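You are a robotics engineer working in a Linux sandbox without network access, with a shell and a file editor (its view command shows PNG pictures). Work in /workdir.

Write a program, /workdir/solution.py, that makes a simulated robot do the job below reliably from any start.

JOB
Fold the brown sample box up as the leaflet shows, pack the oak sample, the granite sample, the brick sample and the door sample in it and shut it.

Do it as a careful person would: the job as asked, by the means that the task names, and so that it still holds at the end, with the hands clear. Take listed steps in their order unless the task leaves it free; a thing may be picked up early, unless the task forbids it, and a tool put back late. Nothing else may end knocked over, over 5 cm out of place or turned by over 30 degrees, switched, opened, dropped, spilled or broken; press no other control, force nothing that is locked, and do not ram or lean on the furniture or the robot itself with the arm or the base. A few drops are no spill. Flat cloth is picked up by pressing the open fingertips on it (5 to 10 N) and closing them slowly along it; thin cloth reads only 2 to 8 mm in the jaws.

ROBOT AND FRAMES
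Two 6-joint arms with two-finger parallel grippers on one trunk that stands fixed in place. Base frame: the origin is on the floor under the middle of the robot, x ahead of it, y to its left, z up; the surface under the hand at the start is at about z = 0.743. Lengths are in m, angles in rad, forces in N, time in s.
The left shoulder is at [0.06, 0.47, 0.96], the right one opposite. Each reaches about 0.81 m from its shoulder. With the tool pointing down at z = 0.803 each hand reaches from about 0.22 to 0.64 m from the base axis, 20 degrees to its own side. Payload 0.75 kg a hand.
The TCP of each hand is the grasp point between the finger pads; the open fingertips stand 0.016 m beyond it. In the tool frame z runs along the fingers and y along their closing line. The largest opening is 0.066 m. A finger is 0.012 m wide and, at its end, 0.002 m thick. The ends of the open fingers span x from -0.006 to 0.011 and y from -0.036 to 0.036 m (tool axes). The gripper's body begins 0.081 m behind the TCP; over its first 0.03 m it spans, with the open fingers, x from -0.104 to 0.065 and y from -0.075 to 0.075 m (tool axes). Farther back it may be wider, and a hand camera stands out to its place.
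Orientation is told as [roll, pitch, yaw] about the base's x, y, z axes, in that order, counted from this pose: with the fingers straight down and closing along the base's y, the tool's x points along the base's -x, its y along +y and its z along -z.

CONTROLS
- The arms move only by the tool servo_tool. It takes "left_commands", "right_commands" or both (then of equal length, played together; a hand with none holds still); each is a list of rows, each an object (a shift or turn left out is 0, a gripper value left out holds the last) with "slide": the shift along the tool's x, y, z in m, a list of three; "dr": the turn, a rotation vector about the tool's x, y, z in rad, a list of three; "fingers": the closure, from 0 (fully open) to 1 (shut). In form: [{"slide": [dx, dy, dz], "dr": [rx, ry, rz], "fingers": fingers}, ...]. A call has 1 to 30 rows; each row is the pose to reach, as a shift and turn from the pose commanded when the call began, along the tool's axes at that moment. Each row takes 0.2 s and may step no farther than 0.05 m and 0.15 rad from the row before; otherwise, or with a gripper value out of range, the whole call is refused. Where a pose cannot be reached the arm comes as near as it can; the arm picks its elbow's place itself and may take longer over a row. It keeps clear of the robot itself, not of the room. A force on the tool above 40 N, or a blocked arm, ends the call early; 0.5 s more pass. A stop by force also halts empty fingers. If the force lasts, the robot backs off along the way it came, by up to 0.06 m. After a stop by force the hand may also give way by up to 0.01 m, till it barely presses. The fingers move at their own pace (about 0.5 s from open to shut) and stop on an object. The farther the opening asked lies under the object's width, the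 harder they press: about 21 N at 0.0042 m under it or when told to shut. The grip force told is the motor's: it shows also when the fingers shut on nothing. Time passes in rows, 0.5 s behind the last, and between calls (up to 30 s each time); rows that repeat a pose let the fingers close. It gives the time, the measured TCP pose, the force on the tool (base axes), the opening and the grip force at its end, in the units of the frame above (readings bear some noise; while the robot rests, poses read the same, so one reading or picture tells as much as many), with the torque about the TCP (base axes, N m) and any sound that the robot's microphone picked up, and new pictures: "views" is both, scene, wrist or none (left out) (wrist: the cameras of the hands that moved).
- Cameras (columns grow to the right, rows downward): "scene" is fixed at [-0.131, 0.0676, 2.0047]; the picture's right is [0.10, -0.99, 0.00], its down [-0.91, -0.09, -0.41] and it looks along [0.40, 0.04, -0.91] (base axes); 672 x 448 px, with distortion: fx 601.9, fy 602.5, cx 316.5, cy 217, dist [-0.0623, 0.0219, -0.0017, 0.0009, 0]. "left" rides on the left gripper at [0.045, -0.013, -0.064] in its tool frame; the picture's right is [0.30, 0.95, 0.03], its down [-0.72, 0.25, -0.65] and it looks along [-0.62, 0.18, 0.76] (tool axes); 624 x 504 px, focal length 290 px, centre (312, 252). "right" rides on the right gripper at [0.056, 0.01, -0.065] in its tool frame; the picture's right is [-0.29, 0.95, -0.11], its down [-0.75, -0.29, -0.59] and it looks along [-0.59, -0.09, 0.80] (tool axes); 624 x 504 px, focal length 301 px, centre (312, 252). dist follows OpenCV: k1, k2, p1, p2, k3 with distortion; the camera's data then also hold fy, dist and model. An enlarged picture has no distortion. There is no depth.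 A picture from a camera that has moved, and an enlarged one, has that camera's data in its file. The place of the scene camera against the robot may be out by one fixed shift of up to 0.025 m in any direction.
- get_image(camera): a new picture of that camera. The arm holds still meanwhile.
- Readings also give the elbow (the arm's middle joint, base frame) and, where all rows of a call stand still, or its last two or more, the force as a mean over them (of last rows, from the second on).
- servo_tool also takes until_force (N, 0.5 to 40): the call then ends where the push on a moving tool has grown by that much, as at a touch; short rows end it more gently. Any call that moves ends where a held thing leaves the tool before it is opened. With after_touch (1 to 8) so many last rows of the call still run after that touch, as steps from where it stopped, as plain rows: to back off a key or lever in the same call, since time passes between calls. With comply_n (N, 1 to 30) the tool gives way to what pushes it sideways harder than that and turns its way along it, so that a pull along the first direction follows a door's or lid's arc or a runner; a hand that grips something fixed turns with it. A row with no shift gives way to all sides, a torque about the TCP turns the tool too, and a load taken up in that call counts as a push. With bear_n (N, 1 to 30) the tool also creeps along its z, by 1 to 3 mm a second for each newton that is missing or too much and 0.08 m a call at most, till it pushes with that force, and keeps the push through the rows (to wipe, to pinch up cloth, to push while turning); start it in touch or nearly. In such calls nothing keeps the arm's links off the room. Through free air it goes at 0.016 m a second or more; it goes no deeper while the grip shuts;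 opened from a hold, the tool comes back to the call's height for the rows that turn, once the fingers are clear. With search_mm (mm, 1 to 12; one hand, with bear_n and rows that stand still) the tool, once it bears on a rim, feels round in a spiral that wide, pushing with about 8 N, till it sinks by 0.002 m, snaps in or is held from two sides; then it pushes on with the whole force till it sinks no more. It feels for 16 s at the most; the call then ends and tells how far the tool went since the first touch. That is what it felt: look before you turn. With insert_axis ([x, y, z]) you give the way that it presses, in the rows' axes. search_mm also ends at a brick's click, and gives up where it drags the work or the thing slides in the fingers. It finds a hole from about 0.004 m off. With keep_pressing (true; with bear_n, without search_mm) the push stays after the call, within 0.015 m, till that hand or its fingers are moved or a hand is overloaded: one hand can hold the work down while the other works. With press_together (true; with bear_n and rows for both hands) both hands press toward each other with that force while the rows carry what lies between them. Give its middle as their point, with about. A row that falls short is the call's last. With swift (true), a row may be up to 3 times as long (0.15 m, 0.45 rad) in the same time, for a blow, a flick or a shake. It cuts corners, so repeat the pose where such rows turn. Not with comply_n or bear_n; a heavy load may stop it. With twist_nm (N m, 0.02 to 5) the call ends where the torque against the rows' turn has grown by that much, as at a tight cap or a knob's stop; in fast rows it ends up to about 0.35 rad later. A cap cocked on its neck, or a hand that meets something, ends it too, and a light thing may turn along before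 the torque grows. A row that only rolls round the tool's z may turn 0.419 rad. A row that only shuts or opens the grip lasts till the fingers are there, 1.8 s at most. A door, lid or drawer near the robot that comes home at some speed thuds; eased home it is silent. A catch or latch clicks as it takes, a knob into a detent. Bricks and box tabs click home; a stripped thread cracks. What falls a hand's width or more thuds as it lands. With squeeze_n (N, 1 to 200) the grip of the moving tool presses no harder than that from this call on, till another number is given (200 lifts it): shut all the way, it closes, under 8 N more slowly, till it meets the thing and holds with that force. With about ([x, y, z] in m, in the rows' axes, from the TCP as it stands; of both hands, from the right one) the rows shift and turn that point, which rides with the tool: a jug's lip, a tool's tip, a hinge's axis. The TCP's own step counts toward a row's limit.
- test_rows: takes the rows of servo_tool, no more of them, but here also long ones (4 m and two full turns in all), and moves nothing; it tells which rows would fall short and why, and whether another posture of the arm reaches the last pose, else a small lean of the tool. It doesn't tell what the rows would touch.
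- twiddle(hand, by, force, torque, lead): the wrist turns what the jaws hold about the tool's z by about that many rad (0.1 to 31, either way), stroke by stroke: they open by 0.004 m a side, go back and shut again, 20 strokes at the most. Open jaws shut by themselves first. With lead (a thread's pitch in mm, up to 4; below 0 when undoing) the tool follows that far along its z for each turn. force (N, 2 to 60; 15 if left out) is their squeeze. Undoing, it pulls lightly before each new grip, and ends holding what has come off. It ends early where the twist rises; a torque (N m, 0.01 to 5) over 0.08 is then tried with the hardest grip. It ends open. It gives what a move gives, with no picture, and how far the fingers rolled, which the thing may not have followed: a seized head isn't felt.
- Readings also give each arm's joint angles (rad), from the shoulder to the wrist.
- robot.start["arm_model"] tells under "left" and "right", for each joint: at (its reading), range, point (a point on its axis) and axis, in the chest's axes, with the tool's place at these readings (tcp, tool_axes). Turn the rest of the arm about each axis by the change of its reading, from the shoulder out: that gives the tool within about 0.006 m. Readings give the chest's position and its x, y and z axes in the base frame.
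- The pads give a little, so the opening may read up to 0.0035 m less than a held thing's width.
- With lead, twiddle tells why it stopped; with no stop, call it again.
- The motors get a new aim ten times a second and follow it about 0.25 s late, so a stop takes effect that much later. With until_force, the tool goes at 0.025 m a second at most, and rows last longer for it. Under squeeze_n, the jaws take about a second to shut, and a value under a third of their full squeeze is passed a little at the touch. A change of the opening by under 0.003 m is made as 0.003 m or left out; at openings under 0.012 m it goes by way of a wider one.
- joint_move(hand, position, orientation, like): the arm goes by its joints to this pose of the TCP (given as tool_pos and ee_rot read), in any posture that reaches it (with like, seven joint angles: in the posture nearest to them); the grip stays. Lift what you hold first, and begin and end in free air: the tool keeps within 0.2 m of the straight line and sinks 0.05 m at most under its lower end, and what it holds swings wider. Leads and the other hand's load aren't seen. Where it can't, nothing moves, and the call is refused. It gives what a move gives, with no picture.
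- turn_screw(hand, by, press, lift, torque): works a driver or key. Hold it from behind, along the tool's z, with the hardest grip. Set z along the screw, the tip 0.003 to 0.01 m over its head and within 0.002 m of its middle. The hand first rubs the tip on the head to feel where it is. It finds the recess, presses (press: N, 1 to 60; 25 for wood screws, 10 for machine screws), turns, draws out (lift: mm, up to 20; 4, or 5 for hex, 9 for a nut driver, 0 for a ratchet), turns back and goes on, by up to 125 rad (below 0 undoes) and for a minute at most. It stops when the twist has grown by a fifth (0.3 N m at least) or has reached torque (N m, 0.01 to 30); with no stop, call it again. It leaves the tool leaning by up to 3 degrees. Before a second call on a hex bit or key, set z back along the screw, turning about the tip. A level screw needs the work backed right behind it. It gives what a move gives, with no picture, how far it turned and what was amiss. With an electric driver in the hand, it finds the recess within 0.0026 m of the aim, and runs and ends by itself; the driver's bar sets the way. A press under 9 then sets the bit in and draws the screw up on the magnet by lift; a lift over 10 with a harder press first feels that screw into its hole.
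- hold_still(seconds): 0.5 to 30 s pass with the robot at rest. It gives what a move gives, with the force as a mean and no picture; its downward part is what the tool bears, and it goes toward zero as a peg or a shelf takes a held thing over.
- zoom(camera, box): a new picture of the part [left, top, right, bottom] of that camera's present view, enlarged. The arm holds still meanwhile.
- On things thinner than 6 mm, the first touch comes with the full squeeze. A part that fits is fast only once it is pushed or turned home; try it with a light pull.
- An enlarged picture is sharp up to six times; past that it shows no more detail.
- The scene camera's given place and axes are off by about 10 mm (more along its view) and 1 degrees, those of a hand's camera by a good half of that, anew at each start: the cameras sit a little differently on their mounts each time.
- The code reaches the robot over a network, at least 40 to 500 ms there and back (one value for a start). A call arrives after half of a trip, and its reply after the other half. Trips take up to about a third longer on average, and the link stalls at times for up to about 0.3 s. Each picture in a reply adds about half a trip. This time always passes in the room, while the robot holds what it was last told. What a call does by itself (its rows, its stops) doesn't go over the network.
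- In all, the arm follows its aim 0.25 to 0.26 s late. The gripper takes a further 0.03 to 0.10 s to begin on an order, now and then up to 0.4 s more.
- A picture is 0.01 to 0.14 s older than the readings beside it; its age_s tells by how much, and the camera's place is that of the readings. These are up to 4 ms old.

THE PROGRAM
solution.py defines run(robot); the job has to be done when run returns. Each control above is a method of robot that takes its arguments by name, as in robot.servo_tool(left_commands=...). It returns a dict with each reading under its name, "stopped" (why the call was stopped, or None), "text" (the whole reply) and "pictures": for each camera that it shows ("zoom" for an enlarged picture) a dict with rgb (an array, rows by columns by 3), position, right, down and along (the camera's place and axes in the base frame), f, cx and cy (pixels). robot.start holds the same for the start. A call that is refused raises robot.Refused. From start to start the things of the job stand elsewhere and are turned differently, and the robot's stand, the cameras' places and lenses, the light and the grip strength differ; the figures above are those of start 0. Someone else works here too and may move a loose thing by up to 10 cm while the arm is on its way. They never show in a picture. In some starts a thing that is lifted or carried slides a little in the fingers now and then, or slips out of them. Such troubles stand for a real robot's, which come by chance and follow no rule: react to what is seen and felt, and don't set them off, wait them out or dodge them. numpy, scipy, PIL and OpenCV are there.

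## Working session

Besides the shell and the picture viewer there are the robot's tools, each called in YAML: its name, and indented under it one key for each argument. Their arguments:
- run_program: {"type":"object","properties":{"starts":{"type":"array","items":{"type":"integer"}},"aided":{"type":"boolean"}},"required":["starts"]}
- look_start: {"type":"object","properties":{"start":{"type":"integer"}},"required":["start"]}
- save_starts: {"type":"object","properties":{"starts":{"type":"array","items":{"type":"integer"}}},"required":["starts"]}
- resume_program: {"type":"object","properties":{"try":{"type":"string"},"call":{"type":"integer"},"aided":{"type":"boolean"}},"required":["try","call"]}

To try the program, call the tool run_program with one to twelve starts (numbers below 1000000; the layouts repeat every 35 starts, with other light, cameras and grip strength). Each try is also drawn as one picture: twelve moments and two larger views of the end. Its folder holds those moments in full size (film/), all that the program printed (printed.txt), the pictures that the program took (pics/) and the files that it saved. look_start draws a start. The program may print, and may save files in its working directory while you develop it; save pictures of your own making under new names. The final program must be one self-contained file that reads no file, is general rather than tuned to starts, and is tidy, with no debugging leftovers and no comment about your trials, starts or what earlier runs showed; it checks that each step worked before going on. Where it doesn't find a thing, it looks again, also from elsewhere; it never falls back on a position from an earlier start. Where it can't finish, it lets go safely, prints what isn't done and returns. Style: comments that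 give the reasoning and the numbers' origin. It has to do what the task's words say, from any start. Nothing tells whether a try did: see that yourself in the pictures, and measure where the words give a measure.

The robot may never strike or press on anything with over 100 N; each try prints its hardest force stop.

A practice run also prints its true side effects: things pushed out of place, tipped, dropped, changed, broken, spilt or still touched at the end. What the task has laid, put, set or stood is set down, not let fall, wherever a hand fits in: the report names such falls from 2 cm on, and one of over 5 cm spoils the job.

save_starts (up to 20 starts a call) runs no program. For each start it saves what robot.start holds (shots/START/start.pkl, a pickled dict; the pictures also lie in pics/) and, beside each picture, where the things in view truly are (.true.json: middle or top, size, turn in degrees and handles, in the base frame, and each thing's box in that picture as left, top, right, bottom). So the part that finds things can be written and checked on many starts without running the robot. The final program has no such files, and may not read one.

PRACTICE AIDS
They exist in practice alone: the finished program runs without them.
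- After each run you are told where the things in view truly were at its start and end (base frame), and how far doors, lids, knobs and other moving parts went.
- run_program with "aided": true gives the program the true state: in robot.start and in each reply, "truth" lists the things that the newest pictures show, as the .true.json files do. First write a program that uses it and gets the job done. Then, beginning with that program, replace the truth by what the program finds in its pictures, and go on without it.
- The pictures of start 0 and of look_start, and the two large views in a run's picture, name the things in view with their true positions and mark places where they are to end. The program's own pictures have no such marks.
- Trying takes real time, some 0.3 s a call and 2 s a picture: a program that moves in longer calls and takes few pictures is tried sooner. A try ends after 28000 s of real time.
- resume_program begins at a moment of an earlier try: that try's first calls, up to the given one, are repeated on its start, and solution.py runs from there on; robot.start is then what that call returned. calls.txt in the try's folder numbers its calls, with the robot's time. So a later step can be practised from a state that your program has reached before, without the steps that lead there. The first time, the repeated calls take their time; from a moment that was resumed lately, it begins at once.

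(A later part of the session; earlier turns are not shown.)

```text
truly, at the end (base frame, m): brown sample box middle [0.405, 0.301, 0.749], turned 15.0 degrees; brown sample box left back ear middle [0.32, 0.359, 0.777], turned to 89.8 degrees (shut 90.0, open 0.0); brown sample box back wall middle [0.384, 0.381, 0.777], turned to 87.9 degrees (shut 90.0, open 0.0); brown sample box lid middle [0.403, 0.308, 0.801], turned to 94.5 degrees (shut 90.0, open 0.0); brown sample box left lid wing middle [0.316, 0.282, 0.779], turned to 91.1 degrees (shut 90.0, open 0.0); brown sample box left side middle [0.312, 0.276, 0.777], turned to 89.7 degrees (shut 90.0, open 0.0); brown sample box wall top middle [0.425, 0.225, 0.805], turned to 82.4 degrees (shut 90.0, open 0.0); brown sample box left front ear middle [0.36, 0.208, 0.777], turned to 89.6 degrees (shut 90.0, open 0.0); brown sample box right side middle [0.499, 0.326, 0.777], turned to 89.7 degrees (shut 90.0, open 0.0); brown sample box lid flap middle [0.423, 0.233, 0.775], turned to 85.3 degrees (shut 90.0, open 0.0); brown sample box inner wall middle [0.424, 0.229, 0.778], turned to 96.8 degrees (shut 90.0, open 0.0); brown sample box front wall middle [0.426, 0.222, 0.777], turned to 89.5 degrees (shut 90.0, open 0.0); leaflet middle [0.639, 0.403, 0.88], turned -70.0 degrees
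truly, parts that move: brown sample box back wall turns from 90 (shut) to 0 (open) degrees: -0 at the start, -35.3 to 90.5 on the way, 87.9 at the end; brown sample box right side turns from 90 (shut) to 0 (open) degrees: 0 at the start, 0 to 146.2 on the way, 89.7 at the end; brown sample box front wall turns from 90 (shut) to 0 (open) degrees: -0 at the start, -0.7 to 90.6 on the way, 89.5 at the end; brown sample box right back ear turns from 90 (shut) to 0 (open) degrees: 0 at the start, -23.7 to 147.3 on the way, 89.7 at the end; brown sample box left side turns from 90 (shut) to 0 (open) degrees: 0 at the start, 0 to 145 on the way, 89.7 at the end; brown sample box wall top turns from 90 (shut) to 0 (open) degrees: -0 at the start, -0 to 97.6 on the way, 82.4 at the end; brown sample box right front ear turns from 90 (shut) to 0 (open) degrees: -0 at the start, -23.4 to 141.2 on the way, 89.6 at the end; brown sample box left back ear turns from 90 (shut) to 0 (open) degrees: 0 at the start, -20.4 to 148.7 on the way, 89.8 at the end
Setback while trying to pack sample 2 of 4: the fingers have not got hold of a sample.
The box is folded, packed and shut.

start 29: the program ran to its end; ended at 2551 s after 1032 calls; force stops 0; side effects: none; picture: runs/080_start29/film.png
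truly, at the start (base frame, m): brown sample box middle [0.402, 0.101, 0.736], turned -7.0 degrees; oak sample middle [0.569, -0.093, 0.746], turned -177.0 degrees; brown sample box inside top [0.402, 0.103, 0.737], turned -7.0 degrees; granite sample middle [0.326, -0.187, 0.745], turned 92.0 degrees; brick sample middle [0.439, -0.227, 0.744], turned -95.0 degrees; door sample middle [0.669, -0.227, 0.743], turned -106.0 degrees; brown sample box left side middle [0.279, 0.116, 0.736], turned to 0.0 degrees (shut 90.0, open 0.0); brown sample box left front ear middle [0.265, 0.01, 0.736], turned to -0.0 degrees (shut 90.0, open 0.0); brown sample box front wall middle [0.388, -0.007, 0.736], turned to -0.0 degrees (shut 90.0, open 0.0); brown sample box left back ear middle [0.292, 0.223, 0.736], turned to 0.0 degrees (shut 90.0, open 0.0); brown sample box back wall middle [0.415, 0.209, 0.736], turned to -0.0 degrees (shut 90.0, open 0.0); brown sample box wall top middle [0.384, -0.038, 0.736], turned to -0.0 degrees (shut 90.0, open 0.0); brown sample box inner wall middle [0.381, -0.068, 0.736], turned to -0.0 degrees (shut 90.0, open 0.0); brown sample box right side middle [0.525, 0.086, 0.736], turned to 0.0 degrees (shut 90.0, open 0.0); brown sample box right front ear middle [0.511, -0.021, 0.736], turned to -0.0 degrees (shut 90.0, open 0.0); brown sample box right back ear middle [0.538, 0.192, 0.736], turned to 0.0 degrees (shut 90.0, open 0.0)
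truly, at the end (base frame, m): brown sample box middle [0.409, 0.24, 0.736], turned 8.0 degrees; brown sample box inside top [0.409, 0.241, 0.737], turned 8.0 degrees; brown sample box left back ear middle [0.332, 0.309, 0.763], turned to 89.5 degrees (shut 90.0, open 0.0); brown sample box back wall middle [0.398, 0.322, 0.763], turned to 87.9 degrees (shut 90.0, open 0.0); brown sample box left lid wing middle [0.319, 0.232, 0.766], turned to 94.7 degrees (shut 90.0, open 0.0); brown sample box lid middle [0.408, 0.247, 0.787], turned to 94.6 degrees (shut 90.0, open 0.0); brown sample box left side middle [0.313, 0.227, 0.763], turned to 89.7 degrees (shut 90.0, open 0.0); brown sample box wall top middle [0.42, 0.162, 0.791], turned to 82.7 degrees (shut 90.0, open 0.0); brown sample box right side middle [0.505, 0.252, 0.763], turned to 89.7 degrees (shut 90.0, open 0.0); brown sample box lid flap middle [0.418, 0.17, 0.761], turned to 85.3 degrees (shut 90.0, open 0.0); brown sample box inner wall middle [0.419, 0.166, 0.764], turned to 96.5 degrees (shut 90.0, open 0.0); brown sample box front wall middle [0.42, 0.159, 0.763], turned to 89.5 degrees (shut 90.0, open 0.0); air scrubber switch middle [0.444, -0.474, 0.606], turned to -0.0 degrees (shut 0.0, open 50.0)
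truly, parts that move: brown sample box left side turns from 90 (shut) to 0 (open) degrees: 0 at the start, 0 to 144.8 on the way, 89.7 at the end; brown sample box left front ear turns from 90 (shut) to 0 (open) degrees: -0 at the start, -19.6 to 142.5 on the way, 89.6 at the end; brown sample box front wall turns from 90 (shut) to 0 (open) degrees: -0 at the start, -1.4 to 91.3 on the way, 89.5 at the end; brown sample box left back ear turns from 90 (shut) to 0 (open) degrees: 0 at the start, -19.8 to 149.1 on the way, 89.5 at the end; brown sample box back wall turns from 90 (shut) to 0 (open) degrees: -0 at the start, -1.9 to 90.5 on the way, 87.9 at the end; brown sample box wall top turns from 90 (shut) to 0 (open) degrees: -0 at the start, -0 to 97 on the way, 82.7 at the end; brown sample box inner wall turns from 90 (shut) to 0 (open) degrees: -0 at the start, -0 to 108.5 on the way, 96.5 at the end; brown sample box right side turns from 90 (shut) to 0 (open) degrees: 0 at the start, 0 to 146 on the way, 89.7 at the end
Setback while trying to fold the near side: the fingers have not got hold of the card.
The box is folded, packed and shut.

start 30: the program ran to its end; ended at 763 s after 291 calls; force stops 0; side effects: none; picture: runs/080_start30/film.png
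truly, at the start (base frame, m): brown sample box middle [0.486, 0.172, 0.746], turned -11.0 degrees; oak sample middle [0.555, -0.172, 0.755], turned -116.0 degrees; brown sample box inside top [0.486, 0.174, 0.748], turned -11.0 degrees; granite sample middle [0.48, -0.077, 0.755], turned -155.0 degrees; brick sample middle [0.383, -0.135, 0.754], turned -47.0 degrees; door sample middle [0.267, -0.035, 0.754], turned 151.0 degrees; brown sample box left side middle [0.364, 0.196, 0.746], turned to 0.0 degrees (shut 90.0, open 0.0); brown sample box left front ear middle [0.344, 0.09, 0.746], turned to -0.0 degrees (shut 90.0, open 0.0); brown sample box left back ear middle [0.385, 0.301, 0.746], turned to 0.0 degrees (shut 90.0, open 0.0); brown sample box front wall middle [0.465, 0.065, 0.746], turned to -0.0 degrees (shut 90.0, open 0.0); brown sample box wall top middle [0.459, 0.034, 0.746], turned to -0.0 degrees (shut 90.0, open 0.0); brown sample box back wall middle [0.507, 0.279, 0.746], turned to -0.0 degrees (shut 90.0, open 0.0); brown sample box inner wall middle [0.453, 0.004, 0.746], turned to -0.0 degrees (shut 90.0, open 0.0); brown sample box right side middle [0.608, 0.148, 0.746], turned to 0.0 degrees (shut 90.0, open 0.0); brown sample box left lid wing middle [0.416, 0.406, 0.746], turned to 0.0 degrees (shut 90.0, open 0.0); brown sample box right front ear middle [0.587, 0.043, 0.746], turned to -0.0 degrees (shut 90.0, open 0.0)
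truly, at the end (base frame, m): brown sample box middle [0.498, 0.244, 0.746], turned 8.0 degrees; oak sample middle [0.555, -0.172, 0.755], turned -116.0 degrees; brown sample box inside top [0.498, 0.246, 0.748], turned 8.0 degrees; granite sample middle [0.48, -0.077, 0.755], turned -155.0 degrees; brick sample middle [0.383, -0.135, 0.754], turned -47.0 degrees; door sample middle [0.267, -0.035, 0.754], turned 151.0 degrees; brown sample box left front ear middle [0.391, 0.12, 0.746], turned to 0.5 degrees (shut 90.0, open 0.0); brown sample box left side middle [0.375, 0.226, 0.746], turned to 0.0 degrees (shut 90.0, open 0.0); brown sample box front wall middle [0.514, 0.136, 0.746], turned to 0.3 degrees (shut 90.0, open 0.0); brown sample box wall top middle [0.518, 0.105, 0.746], turned to 0.0 degrees (shut 90.0, open 0.0); air scrubber switch middle [0.258, -0.325, 0.617], turned to -0.0 degrees (shut 0.0, open 50.0); brown sample box inner wall middle [0.522, 0.075, 0.747], turned to -0.0 degrees (shut 90.0, open 0.0); brown sample box left back ear middle [0.36, 0.333, 0.746], turned to 0.0 degrees (shut 90.0, open 0.0); brown sample box right front ear middle [0.615, 0.152, 0.773], turned to -9.3 degrees (shut 90.0, open 0.0); brown sample box right side middle [0.595, 0.258, 0.774], turned to 86.6 degrees (shut 90.0, open 0.0); brown sample box back wall middle [0.483, 0.352, 0.746], turned to -0.2 degrees (shut 90.0, open 0.0)
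truly, parts that move: brown sample box left side turns from 90 (shut) to 0 (open) degrees: 0 at the start, 0 to 0 on the way, 0 at the end; brown sample box left front ear turns from 90 (shut) to 0 (open) degrees: -0 at the start, -0 to 0.5 on the way, 0.5 at the end; brown sample box left back ear turns from 90 (shut) to 0 (open) degrees: 0 at the start, 0 to 0.1 on the way, 0 at the end; brown sample box front wall turns from 90 (shut) to 0 (open) degrees: -0 at the start, -0 to 0.6 on the way, 0.3 at the end; brown sample box wall top turns from 90 (shut) to 0 (open) degrees: -0 at the start, -0 to -0 on the way, 0 at the end; brown sample box back wall turns from 90 (shut) to 0 (open) degrees: -0 at the start, -0.4 to 0.1 on the way, -0.2 at the end; brown sample box inner wall turns from 90 (shut) to 0 (open) degrees: -0 at the start, -0 to -0 on the way, -0 at the end; brown sample box right side turns from 90 (shut) to 0 (open) degrees: 0 at the start, 0 to 145.7 on the way, 86.6 at the end
Setback while trying to fold the near side: the box does not look as it should.
Setback while trying to fold the near side: the box does not look as it should.
Setback while trying to fold the near side: the box does not look as it should.
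Setback while trying to fold the near side: the box does not look as it should.
Setback while trying to fold the near side: the box does not look as it should.
Setback while trying to fold the near side: the box does not look as it should.
Gave up, because the box does not look as it should.  Not done: fold the near side, fold the far front ear, fold the near front ear, raise the front wall, lock the inner wall, fold the far back ear, fold the near back ear, fold the back wall, fold the far wing, fold the near wing, fold the tuck, set the tray down, put the tray within reach, pack sample 1 of 4, pack sample 2 of 4, pack sample 3 of 4, pack sample 4 of 4, shut the lid, take the hands away.

start 31: the program ran to its end; ended at 2765 s after 936 calls; force stops 1, the hardest at 40 N; side effects: none; picture: runs/080_start31/film.png
truly, at the start (base frame, m): brown sample box middle [0.396, 0.287, 0.736], turned 5.0 degrees; oak sample middle [0.386, 0.015, 0.745], turned -123.0 degrees; brown sample box inside top [0.396, 0.289, 0.737], turned 5.0 degrees; granite sample middle [0.47, 0.041, 0.744], turned 107.0 degrees; brick sample middle [0.47, -0.089, 0.745], turned -33.0 degrees; door sample middle [0.277, -0.057, 0.743], turned -39.0 degrees; brown sample box left side middle [0.272, 0.277, 0.736], turned to 0.0 degrees (shut 90.0, open 0.0); brown sample box back wall middle [0.387, 0.396, 0.736], turned to -0.0 degrees (shut 90.0, open 0.0); brown sample box left back ear middle [0.264, 0.385, 0.736], turned to 0.0 degrees (shut 90.0, open 0.0); brown sample box inner wall middle [0.41, 0.117, 0.736], turned to -0.0 degrees (shut 90.0, open 0.0); brown sample box front wall middle [0.405, 0.178, 0.736], turned to -0.0 degrees (shut 90.0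, open 0.0); brown sample box left front ear middle [0.281, 0.17, 0.736], turned to -0.0 degrees (shut 90.0, open 0.0); brown sample box wall top middle [0.407, 0.147, 0.736], turned to -0.0 degrees (shut 90.0, open 0.0); brown sample box right side middle [0.52, 0.297, 0.736], turned to 0.0 degrees (shut 90.0, open 0.0); brown sample box lid middle [0.379, 0.5, 0.736], turned to 0.0 degrees (shut 90.0, open 0.0); brown sample box right back ear middle [0.511, 0.404, 0.736], turned to 0.0 degrees (shut 90.0, open 0.0)
truly, at the end (base frame, m): brown sample box middle [0.395, 0.286, 0.736], turned 16.0 degrees; brown sample box left back ear middle [0.308, 0.342, 0.763], turned to 89.5 degrees (shut 90.0, open 0.0); brown sample box back wall middle [0.372, 0.365, 0.763], turned to 87.9 degrees (shut 90.0, open 0.0); brown sample box lid middle [0.393, 0.293, 0.787], turned to 94.5 degrees (shut 90.0, open 0.0); brown sample box left lid wing middle [0.308, 0.265, 0.766], turned to 96.9 degrees (shut 90.0, open 0.0); brown sample box left side middle [0.302, 0.259, 0.763], turned to 89.7 degrees (shut 90.0, open 0.0); brown sample box wall top middle [0.417, 0.211, 0.791], turned to 86.0 degrees (shut 90.0, open 0.0); brown sample box right side middle [0.488, 0.313, 0.763], turned to 89.7 degrees (shut 90.0, open 0.0); brown sample box left front ear middle [0.352, 0.192, 0.763], turned to 89.6 degrees (shut 90.0, open 0.0); brown sample box lid flap middle [0.415, 0.219, 0.761], turned to 85.3 degrees (shut 90.0, open 0.0); brown sample box inner wall middle [0.416, 0.214, 0.764], turned to 93.3 degrees (shut 90.0, open 0.0); brown sample box front wall middle [0.418, 0.208, 0.763], turned to 89.5 degrees (shut 90.0, open 0.0); air scrubber switch middle [0.469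, -0.293, 0.606], turned to -0.0 degrees (shut 0.0, open 50.0)
truly, parts that move: brown sample box left side turns from 90 (shut) to 0 (open) degrees: 0 at the start, 0 to 143.5 on the way, 89.7 at the end; brown sample box back wall turns from 90 (shut) to 0 (open) degrees: -0 at the start, -2.2 to 90.6 on the way, 87.9 at the end; brown sample box left back ear turns from 90 (shut) to 0 (open) degrees: 0 at the start, -16.6 to 147.8 on the way, 89.5 at the end; brown sample box inner wall turns from 90 (shut) to 0 (open) degrees: -0 at the start, -0 to 106.9 on the way, 93.3 at the end; brown sample box front wall turns from 90 (shut) to 0 (open) degrees: -0 at the start, -0 to 90.9 on the way, 89.5 at the end; brown sample box left front ear turns from 90 (shut) to 0 (open) degrees: -0 at the start, -16.3 to 139.5 on the way, 89.6 at the end; brown sample box wall top turns from 90 (shut) to 0 (open) degrees: -0 at the start, -0 to 97.1 on the way, 86 at the end; brown sample box right side turns from 90 (shut) to 0 (open) degrees: 0 at the start, 0 to 146.7 on the way, 89.7 at the end
Setback while trying to fold the far side: stopped in row 17 (left hand): the force on the tool passed its limit at 40 N (the readings are from after the stop); the commanded pose is now the measured one.
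The box is folded, packed and shut.
```

View /workdir/runs/080_start30/film.png

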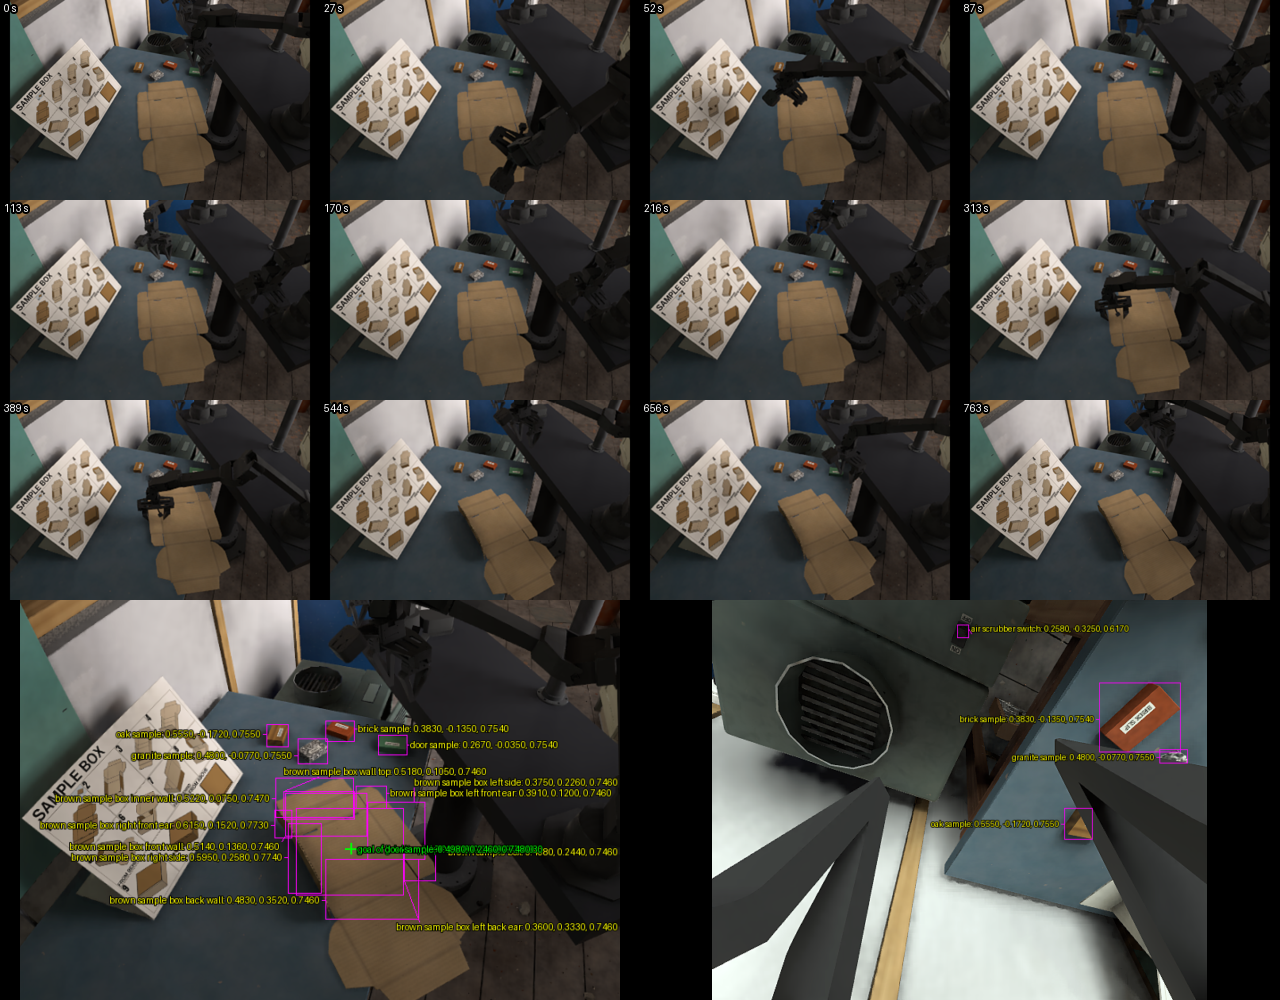

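View /workdir/runs/080_start20/film.png

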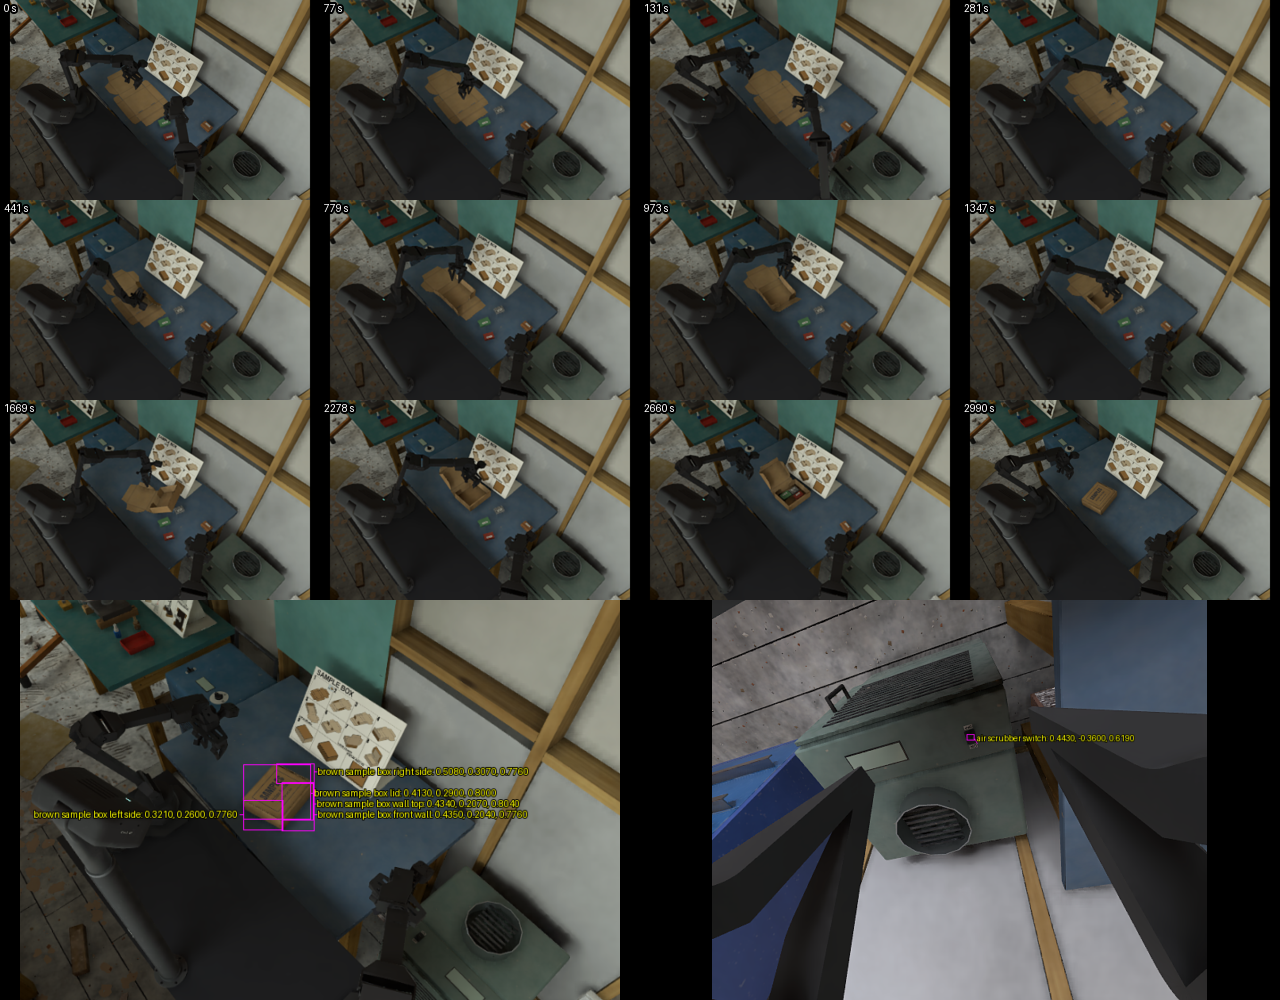

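```bash
cd /workdir; cp solution.py tmp/sol_080.py; ls runs/080_start30 runs/080_start30/pics | head -80; cat src/p7_bench.py
```

```text
runs/080_start30:
calls.txt
film
film.png
pics
printed.txt
solution.py

runs/080_start30/pics:
000_left.json
000_left.png
000_right.json
000_right.png
000_scene.json
000_scene.png
001_scene.json
001_scene.png
010_scene.json
010_scene.png
013_left.json
013_left.png
015_left.json
015_left.png
018_left.json
018_left.png
021_left.json
021_left.png
024_left.json
024_left.png
027_left.json
027_left.png
030_left.json
030_left.png
033_left.json
033_left.png
036_left.json
036_left.png
039_left.json
039_left.png
040_scene.json
040_scene.png
046_right.json
046_right.png
049_right.json
049_right.png
052_right.json
052_right.png
055_right.json
055_right.png
059_right.json
059_right.png
063_right.json
063_right.png
066_right.json
066_right.png
074_left.json
074_left.png
077_left.json
077_left.png
099_right.json
099_right.png
103_right.json
103_right.png
107_right.json
107_right.png
112_left.json
112_left.png
123_left.json
123_left.png
125_left.json
125_left.png
127_left.json
127_left.png
136_left.json
136_left.png
138_left.json
138_left.png
141_left.json
141_left.png
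170_left.json
# ---------------------------------------------------------------------------------------------------------- looking

TABLE_ABOUT = 743.0
# Standpoints for calibration: the point of the blank to look at, the camera's offset from it and the hand's roll.
# They begin high, while the arm's error is unknown, and spread over the tilts and rolls that folding needs.
LEFT_STANDPOINTS = [((0, 60), (-90, 0, 330), 0), ((0, 0), (20, -60, 290), -40), ((0, 200), (-40, 90, 280), 40),
                    ((0, 260), (-20, -110, 200), 85), ((-70, 230), (70, 0, 190), 10), ((90, 200), (-140, 0, 170), -10),
                    ((100, 0), (20, 0, 190), 0), ((-100, 0), (-50, -30, 200), 25), ((0, -130), (0, 110, 200), -70),
                    ((0, -120), (-30, -110, 200), -110), ((60, -60), (-130, 0, 210), -170),
                    ((0, 180), (0, 20, 230), -150)]
RIGHT_STANDPOINTS = [((0, -110), (-50, -140, 330), 70), ((0, -130), (-120, -200, 260), 30),
                     ((0, -130), (60, -200, 260), 110), ((0, -140), (0, -60, 240), 150),
                     ((0, -140), (-40, -100, 220), 0), ((0, -140), (0, -260, 220), 80),
                     ((0, -120), (30, -120, 300), 50)]


class Bench:
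    """The robot at the table: what it knows of the things there, and how it looks and gets ready for a step."""

    def __init__(self, robot):
        self.robot = robot
        self.left, self.right = Arm(robot, "left"), Arm(robot, "right")
        self.box = self.room = None
        self.focus, self.outcomes = np.zeros(3), [{}]

    @property
    def front_locked(self):
        return self.left.clicks > 0

    def travel(self, arm, T, width=None, holding=False):
        tops = [self.box.folded(outcome).corners()[:, 2].max() for outcome in self.outcomes]
        top = max(tops) if arm is self.left else self.box.z + 56
        arm.travel(T, max(top + 35, self.box.z + 70), width, holding)

    def park(self, arm):
        T = hand_pose([280, 440 if arm is self.left else -330, 970])
        if norm((arm.aim() - T)[:3, 3]) > 20:
            self.travel(arm, T, WIDEST)
            arm.command_known = False  # The commanded pose of an idle arm wanders by up to 10 mm in time.

    def picture(self, arm):
        return hand_view(arm, self.robot.get_image(camera=arm.side)["pictures"][arm.side])

    def scene(self, *earlier):
        """A view of the scene camera.  The arms are black, so with earlier pictures they can be taken out."""
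        picture = self.robot.get_image(camera="scene")["pictures"]["scene"]
        view = View(picture, camera_pose(picture))
        for other in earlier:
            view.rgb = np.where((other.rgb.sum(-1) > 1.15 * view.rgb.sum(-1))[..., None], other.rgb, view.rgb)
        view.hide_platform()
        return view

    def view_from(self, arm, target, offset, roll=0.0):
        """Look at the target just past the fingertips, from as near to target + offset as there is room for."""
        sight, options = unit(22 * X - arm.mount[:3, 3] * (1, 0.5, 1)), []
        for change in grid(range(-120, 121, 30), range(-240, 121, 30), (0, 40, 80), (-30, 0, 30)):
            eye = target + offset + change[:3]
            R = (hand_pose(eye, target - eye, np.r_[polar(1, 90 + roll + change[3]), 0])[:3, :3]
                 @ hand_pose(eye, sight)[:3, :3].T)
            options.append((norm(change), pose(R, eye - R @ arm.mount[:3, 3])))
        change, poses = map(np.array, zip(*options))
        leeway = self.room.leeway(arm, poses[:, None])
        if leeway.max() < 15:
            raise Setback("there is no room to look from")
        self.travel(arm, poses[np.where(leeway < 15, np.inf, change).argmin()], WIDEST)
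        return self.picture(arm)

    def find_blank(self):
        """Find the flat blank with the scene camera, anywhere within the left arm's reach."""
        views = [self.scene()]
        for arm, y in ((self.right, -330), (self.left, 440), (self.left, 200), (self.left, 650)):
            arm.travel(hand_pose([280, y, 1000]), 1000, WIDEST)
            if arm is self.right:
                continue
            views.append(self.scene(*views))
            blank = Box(np.r_[380, 260, 0, np.zeros(len(CREASES))], TABLE_ABOUT)
            views[-1].seek_card(views[-1].colours_round(blank)[0])
            blank = search(views[-1:], search(views[-1:], blank, 240, 60, 14, 4), 20, 6, 5, 1.5)
            fit = refine(views[-1:], blank, np.r_[20, 20, 5, blank.values[3:]], (8, 0.012))
            if fit.points > 120:
                return blank, views[-1]
        raise Setback("the flat box was not found")

    def sight_blank(self, arm, standpoints, sightings):
        """Calibrate an arm on the flat blank, from standpoints given as (point of the blank, offset, roll)."""
        enough = len(sightings) + 2 * len(standpoints) // 3
        for point, offset, roll in standpoints:
            try:
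                view = self.view_from(arm, moved(self.box.pose, (*point, 0)), offset, roll)
                sighting = sighting_of(self.box, arm, view)
            except Setback:
                continue
            if sighting:
                sightings.append(sighting)
                self.box = calibrate(list(dict.fromkeys(s.arm for s in sightings)), sightings, [], self.box)
        if len(sightings) < enough:
            raise Setback(f"the flat box has been moved, or the {arm.side} hand's camera does not make it out")

    def touch_blank(self, point):
        """The left arm's joint readings with its shut fingers resting on the blank, near this point of it."""
        arm, points = self.left, grid(range(-70, 71, 20), range(-60, 261, 20), [CARD])
        poses = np.array([hand_pose(at) for at in moved(self.box.pose, points)])
        tight = np.maximum(20 - self.room.leeway(arm, poses[:, None]), 0)
        T = poses[(norm(points[:, :2] - point, axis=1) + 20 * tight).argmin()]
        self.travel(arm, raised(T, 40), 0)
        arm.move(raised(T, 10), pace=12)
        for depth in range(0, 13, 3):
            arm.move(raised(T, -depth), press=3, pace=5)
            if arm.reading("ft_force")[2] > 6:  # Friction alone reads as up to 4 N.
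                return posture(arm.side, arm.read())
        raise Setback("the box was not felt where it was seen")

    def survey(self):
        """Find the blank, calibrate both arms and the scene camera on it, and find the leaflet."""
        self.box, scene = self.find_blank()
        self.room, sightings = Room(self.box), []
        self.left.error, self.right.error = np.zeros((2, len(Arm.ERROR_SIZE)))
        self.sight_blank(self.left, LEFT_STANDPOINTS[:-2], sightings)
        scene = self.scene(scene)
        self.park(self.left)
        self.sight_blank(self.right, RIGHT_STANDPOINTS, sightings)
        self.park(self.right)
        self.sight_blank(self.left, LEFT_STANDPOINTS[-2:], sightings)  # These show that it has lain still.
        self.park(self.left)
        scene.seek_card(scene.colours_round(self.box)[0])
        seen = search([scene], search([scene], self.box, 80, 6, 8, 2), 10, 3, 4, 1)
        fit = refine([scene], seen, np.r_[20, 20, 5, seen.values[3:]], (8, 0.012))
        scene.eye = self.box.pose @ inv(fit.thing.pose) @ fit.eyes[0]
        for sighting in sightings:
            sighting.view.eye = sighting.arm.camera(sighting.q)
        for arm in (self.left, self.right):
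            colours = [sighting.view.colours_round(self.box) for sighting in sightings if sighting.arm is arm]
            arm.card_colour, arm.table_colour = np.median(colours, 0)
        self.room = Room(self.box)
        leaflet, agreement = find_leaflet([sighting.view for sighting in sightings] + [scene], self.box.z)
        if agreement > 1:  # As much as one perfect picture.
            self.room.leaflet = leaflet
            self.room.bears(leaflet.corners())
        touches = [self.touch_blank(point) for point in ((60, -40), (0, 40), (40, 220))]
        self.box = calibrate([self.left, self.right], sightings, touches, self.box)
        self.room.z = self.box.z

    def expect(self, *outcomes):
        """Note at which angles a move may leave some creases, the likeliest first.  The next look decides."""
        self.outcomes = [*outcomes, {name: self.box[name] for name in outcomes[0]}]
        self.box = self.box.folded(outcomes[0])

    def look(self):
        """Measure the box from two sides of the point in focus.  It may have been moved by 10 cm; if it is not
        made out within that, it is looked for farther afield, from higher up."""
        target, views = moved(self.box.pose, self.focus), []
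        for offsets, reach, swing, enough in ((((-100, -60, 260), (40, 70, 260)), 130, 30, 0.78),
                                              (((-60, 100, 400), (-60, -100, 400)), 260, 90, 0.66)):
            for offset in sorted(offsets, key=lambda offset: norm(target + offset - self.left.aim()[:3, 3])):
                views.append(self.view_from(self.left, target, offset, self.box.values[2]))
                views[-1].seek_card(self.left.card_colour)
            fits = []
            for outcome in self.outcomes:
                if all(fit.share < 0.88 for fit in fits):  # The right shape has some 0.85 to 0.99 of its outline.
                    fits.append(measure(views, self.box.folded(outcome), list(outcome), reach, swing))
            fit = max(fits, key=lambda fit: fit.points * fit.share ** 3)
            if fit.points > 60 and fit.share > enough:
                self.box, self.outcomes = fit.thing, [{}]
                return views
        raise Setback("the box does not look as it should")
```

```bash
cd /workdir; ls runs/080_start30/pics | grep png | tr '\n' ' '; echo; sed -n '165,230p' runs/080_start30/calls.txt | cut -c1-200
```

```text
000_left.png 000_right.png 000_scene.png 001_scene.png 010_scene.png 013_left.png 015_left.png 018_left.png 021_left.png 024_left.png 027_left.png 030_left.png 033_left.png 036_left.png 039_left.png 040_scene.png 046_right.png 049_right.png 052_right.png 055_right.png 059_right.png 063_right.png 066_right.png 074_left.png 077_left.png 099_right.png 103_right.png 107_right.png 112_left.png 123_left.png 125_left.png 127_left.png 136_left.png 138_left.png 141_left.png 170_left.png 172_left.png 175_left.png 183_left.png 186_left.png 188_left.png 215_left.png 217_left.png 221_left.png 240_left.png 242_left.png 245_left.png 254_left.png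 256_left.png 258_left.png 261_left.png 263_left.png 265_left.png 267_left.png 269_left.png 272_left.png 275_left.png 277_left.png 279_left.png 281_left.png 283_left.png 286_left.png 288_left.png 290_left.png 292_left.png 294_left.png 296_left.png 298_left.png 301_left.png 303_left.png 305_left.png 307_left.png 309_left.png 313_left.png 315_left.png 317_left.png 319_left.png 321_left.png 323_left.png 325_left.png 328_left.png 330_left.png 333_left.png 335_left.png 337_left.png 339_left.png 
165 394.0 s servo_tool
166 395.0 s servo_tool
167 396.6 s servo_tool
168 397.6 s servo_tool
169 398.6 s servo_tool
170 399.6 s servo_tool
171 401.2 s servo_tool
172 412.0 s hold_still
173 414.2 s servo_tool
174 416.9 s servo_tool
175 423.8 s servo_tool
176 425.1 s servo_tool
177 425.4 s get_image
178 429.7 s servo_tool
179 430.0 s get_image
180 439.6 s servo_tool
181 441.4 s servo_tool
182 441.7 s get_image
183 443.3 s servo_tool
184 444.5 s servo_tool
185 445.7 s servo_tool
186 446.9 s servo_tool
187 448.1 s servo_tool
188 449.4 s servo_tool
189 450.6 s servo_tool
190 451.8 s servo_tool
191 464.0 s servo_tool
192 466.4 s servo_tool
193 467.8 s servo_tool
194 472.0 s servo_tool
195 482.9 s hold_still
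196 487.1 s servo_tool
197 489.6 s servo_tool
198 496.6 s servo_tool
199 496.9 s get_image
200 501.2 s servo_tool
201 501.5 s get_image
202 513.3 s servo_tool
203 514.9 s servo_tool
204 515.2 s get_image
205 517.0 s servo_tool
206 518.8 s servo_tool
207 520.4 s servo_tool
208 522.7 s servo_tool
209 525.3 s servo_tool
210 532.3 s servo_tool
211 534.4 s servo_tool
212 534.7 s get_image
213 539.5 s servo_tool
214 539.8 s get_image
215 544.1 s servo_tool
216 544.4 s get_image
217 549.4 s servo_tool
218 549.7 s get_image
219 555.1 s servo_tool
220 555.4 s get_image
221 560.3 s servo_tool
222 560.7 s get_image
223 564.9 s servo_tool
224 565.2 s get_image
225 570.2 s servo_tool
226 570.5 s get_image
227 582.0 s servo_tool
228 582.3 s get_image
229 589.3 s servo_tool
230 590.4 s servo_tool
```

```bash
cd /workdir; cat src/p9_placing.py
```

```text
# ----------------------------------------------------------------------------------------- getting ready for a step

ON_BOTTOM = [hand_pose((x, 20, CARD)) for x in (60, 0, -60)]


class Placer(Carrier):
    """Putting the box where there is room for a step, and keeping it there."""

    def hover(self, way):
        """Go to the first point of a step, and make sure that the box is still where it was."""
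        self.travel(self.left, way.pose, WIDEST)
        view, before = self.picture(self.left), self.box.values[:3].copy()
        view.seek_card(self.left.card_colour)
        if in_place(view, self.box) < 0.5:
            self.look()
            if norm((self.box.values[:3] - before) * (1, 1, 3)) > 5:
                raise Setback("the box has been moved")
            self.travel(self.left, way.pose)
        self.left.squeeze = 200
        self.left.fingers(way.width)

    def let_creep(self):
        self.left.reply = self.robot.hold_still(seconds=CREEP_TIME)

    def pinch(self, thinnest=0.8, thickest=5.0):
        """Shut the fingers on the card.  A crease that is too stiff for them softens while it is held."""
        self.left.squeeze = 200
        self.left.fingers(0)
        before = thickest + 15
        while thickest < self.left.opening() < before - 0.3:
            before = self.left.opening()
            self.let_creep()
        if not thinnest < self.left.opening() < thickest:
            raise Setback("the fingers have not got hold of the card")

    def handles(self):
        """Hand poses, in the box's frame, that hold it by a standing wall and can be reached where it is.  The
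        locked front wall is stiff enough for a hand that leans to reach farther."""
        if self.front_locked:
            walls = [("front wall", -3.5, lean) for lean in (0, -12, 12, -24, 24)]
        else:
            walls = [(side, 0, 0) for side in ("near side", "far side") if self.box[side] > 70]
        holds = [across(self.box.crease(wall), Style(lean, flip), (middle, 33), 89)
                 for (wall, middle, lean), flip in product(walls, (1, -1))]
        leeways = [self.room.leeway(self.left, hold[None]) for hold in holds]
        least = min(max(leeways), -5) if self.front_locked else -5
        return [inv(self.box.pose) @ hold for hold, leeway in zip(holds, leeways) if leeway >= least]

    def slide_to(self, place):
        """Slide the box over the table: by a wall, or else under the fingertips, which cannot turn it."""
        arm, ends = self.left, lying([self.box.values[:3], place], self.box.z)
        start, goal = ends @ max(self.handles() or ON_BOTTOM,
                                 key=lambda hold: min(self.room.leeway(arm, ends @ hold), 30) - slant(hold))
        if self.handles():
            self.hover(Way(start @ shift(-40 * Z), 46))
            arm.move(start, pace=10)
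            self.pinch(thickest=12)
            arm.follow([Way(goal)] * 2, pace=14)
        else:
            # The card creeps behind the fingertips by about an eighth of the way.
            goal = shift((goal - start)[:3, 3] / 8) @ goal
            self.hover(Way(raised(start, 40), WIDEST))
            arm.bear([Way(start, None, 6)] + [Way(start, None, 12)] * 2, 11, 17, per_call=1, pace=6)
            arm.bear([Way(T, None, 12) for T in straight(start, goal, 10, 5)], 11, 17, per_call=4)
        self.box.values[:3] = place
        arm.let_go(max(arm.opening(), 36), 45)

    def rests(self):
        """Poses, in the box's frame, in which the right hand can rest on its front end, leaning away from it.  On
        the standing front wall that is at a corner, where the tuck does not come down."""
        spots, leans = ((grid((-90, 90), [-74], [59]), (45, 60)) if self.front_locked else
                        (grid((-55, 0, 55), [-186], [CARD + 2]), (30, 44)))
        return np.array([hand_pose(spot, (*polar(sin(lean), toward), -cos(lean)), (*polar(flip, toward + 90), 0))
                         for spot, lean, toward, flip in product(spots, leans, (70, 90, 110), (1, -1))])

    def best_rest(self, rests, poses):
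        """The rest that leaves the most leeway while the left hand goes through the poses, and that leeway.  The
        right hand comes and goes at the first and the last of them.  The robot keeps its arms 15 mm apart."""
        def gaps(right, left):
            distances = cdist(balls(self.right, right).reshape(-1, 3), balls(self.left, left).reshape(-1, 3))
            return distances.reshape(len(right), -1).min(1) - 2 * BALL - 15

        leeway = self.room.leeway(self.right, np.stack([raised(rests, 15) @ shift(-90 * Z), rests], 1))
        rests, leeway = (values[leeway >= min(leeway.max(), -7)] for values in (rests, leeway))
        coming = raised(rests, 15) @ shift(-60 * Z)
        leeway = np.minimum.reduce([leeway, gaps(rests, poses), gaps(coming, poses[[0, -1]])])
        return rests[leeway.argmax()], leeway.max()

    def steady(self, ways):
        arm, (rest, _) = self.right, self.best_rest(self.box.pose @ self.rests(), np.array([way.pose for way in ways]))
        self.travel(arm, raised(rest, 15) @ shift(-90 * Z), 8 if self.front_locked else 20)
        arm.move(raised(rest, 15))
        arm.settle(2)
        arm.move(rest, press=4, pace=5)
        arm.bear([Way(rest, None, 10)] * 3, 9, 14, per_call=1)

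    def stop_steadying(self):
        above = raised(self.right.aim(), 8)
        self.right.follow([Way(above), Way(above @ shift(-90 * Z))], pace=12)
        self.park(self.right)

    def choose(self, plan, leans, steadied, left_of, may_slide=True):
        """The best place of the box and the best style for a step, and their leeway."""
        def other_leeway(box, poses):
            leeways = [moved(box, PANELS["bottom"].pieces[0])[:, 1].min() - left_of]
            if not np.allclose(box, self.box.pose):
                leeways.append(self.room.leeway(self.left, (box @ (handles or ON_BOTTOM))[:, None]).max())
            if steadied:
                leeways.append(self.best_rest(box @ rests, poses)[1])
            return min(leeways)

        handles, rests = self.handles(), self.rests()
        best_of = partial(self.room.choose, self.left, self.box, plan, leans, other_leeway)
        if not may_slide:
            return best_of(np.empty((0, 3)))
        yaws, turns = (range(-48, 49, 8), range(-6, 7, 2)) if handles else (self.box.values[2:3], [0])
        best = best_of(grid(range(290, 531, 15), range(100, 521, 20), yaws))
        return best if best.leeway > -2 else best_of(best.place + grid(range(-24, 25, 4), range(-40, 41, 8), turns))

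    def make_room(self, plan, choose, leeway):
        """Lay aside the samples that keep a step from having clearly more than this leeway."""
        samples, self.room.samples = self.room.samples, []
        bare, self.room.samples = choose(), samples
        if bare.leeway > leeway + 3:
            box = self.box.changed(np.r_[bare.place, self.box.values[3:]])
            ways = plan(box, bare.style)
            points = np.concatenate([self.box.corners(), box.corners()]
                                    + [moved(way.pose, HAND_OUTLINE) for way in ways]
                                    + [way.box for way in ways if way.box is not None])
            needed = hull_of(points[points[:, 2] < box.z + 35])
            self.clear(lambda at: -depth_in(needed, at), 40, 50)

    def approach(self, plan, leans=(0,), steadied=False, left_of=-np.inf):
        """Put the box where there is room for the ways plan(box, style), go to the first and return the style."""
        choose = partial(self.choose, plan, leans, steadied, left_of)
        for slides_left in (3, 2, 1, 0):
            place, style, leeway = choose(slides_left > 0)
            if leeway < -5 and slides_left == 3 and not self.slots:
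                self.make_room(plan, choose, leeway)
                place, style, leeway = choose()
            if leeway < -10:
                break
            if norm((place - self.box.values[:3]) * (1, 1, 3)) <= max(0, leeway - 4 * slides_left) / 2:
                self.hover(plan(self.box, style)[0])
                if steadied:
                    self.steady(plan(self.box, style))
                return style
            self.slide_to(place)
            self.look()
        raise Setback("there is no room for this step")
```

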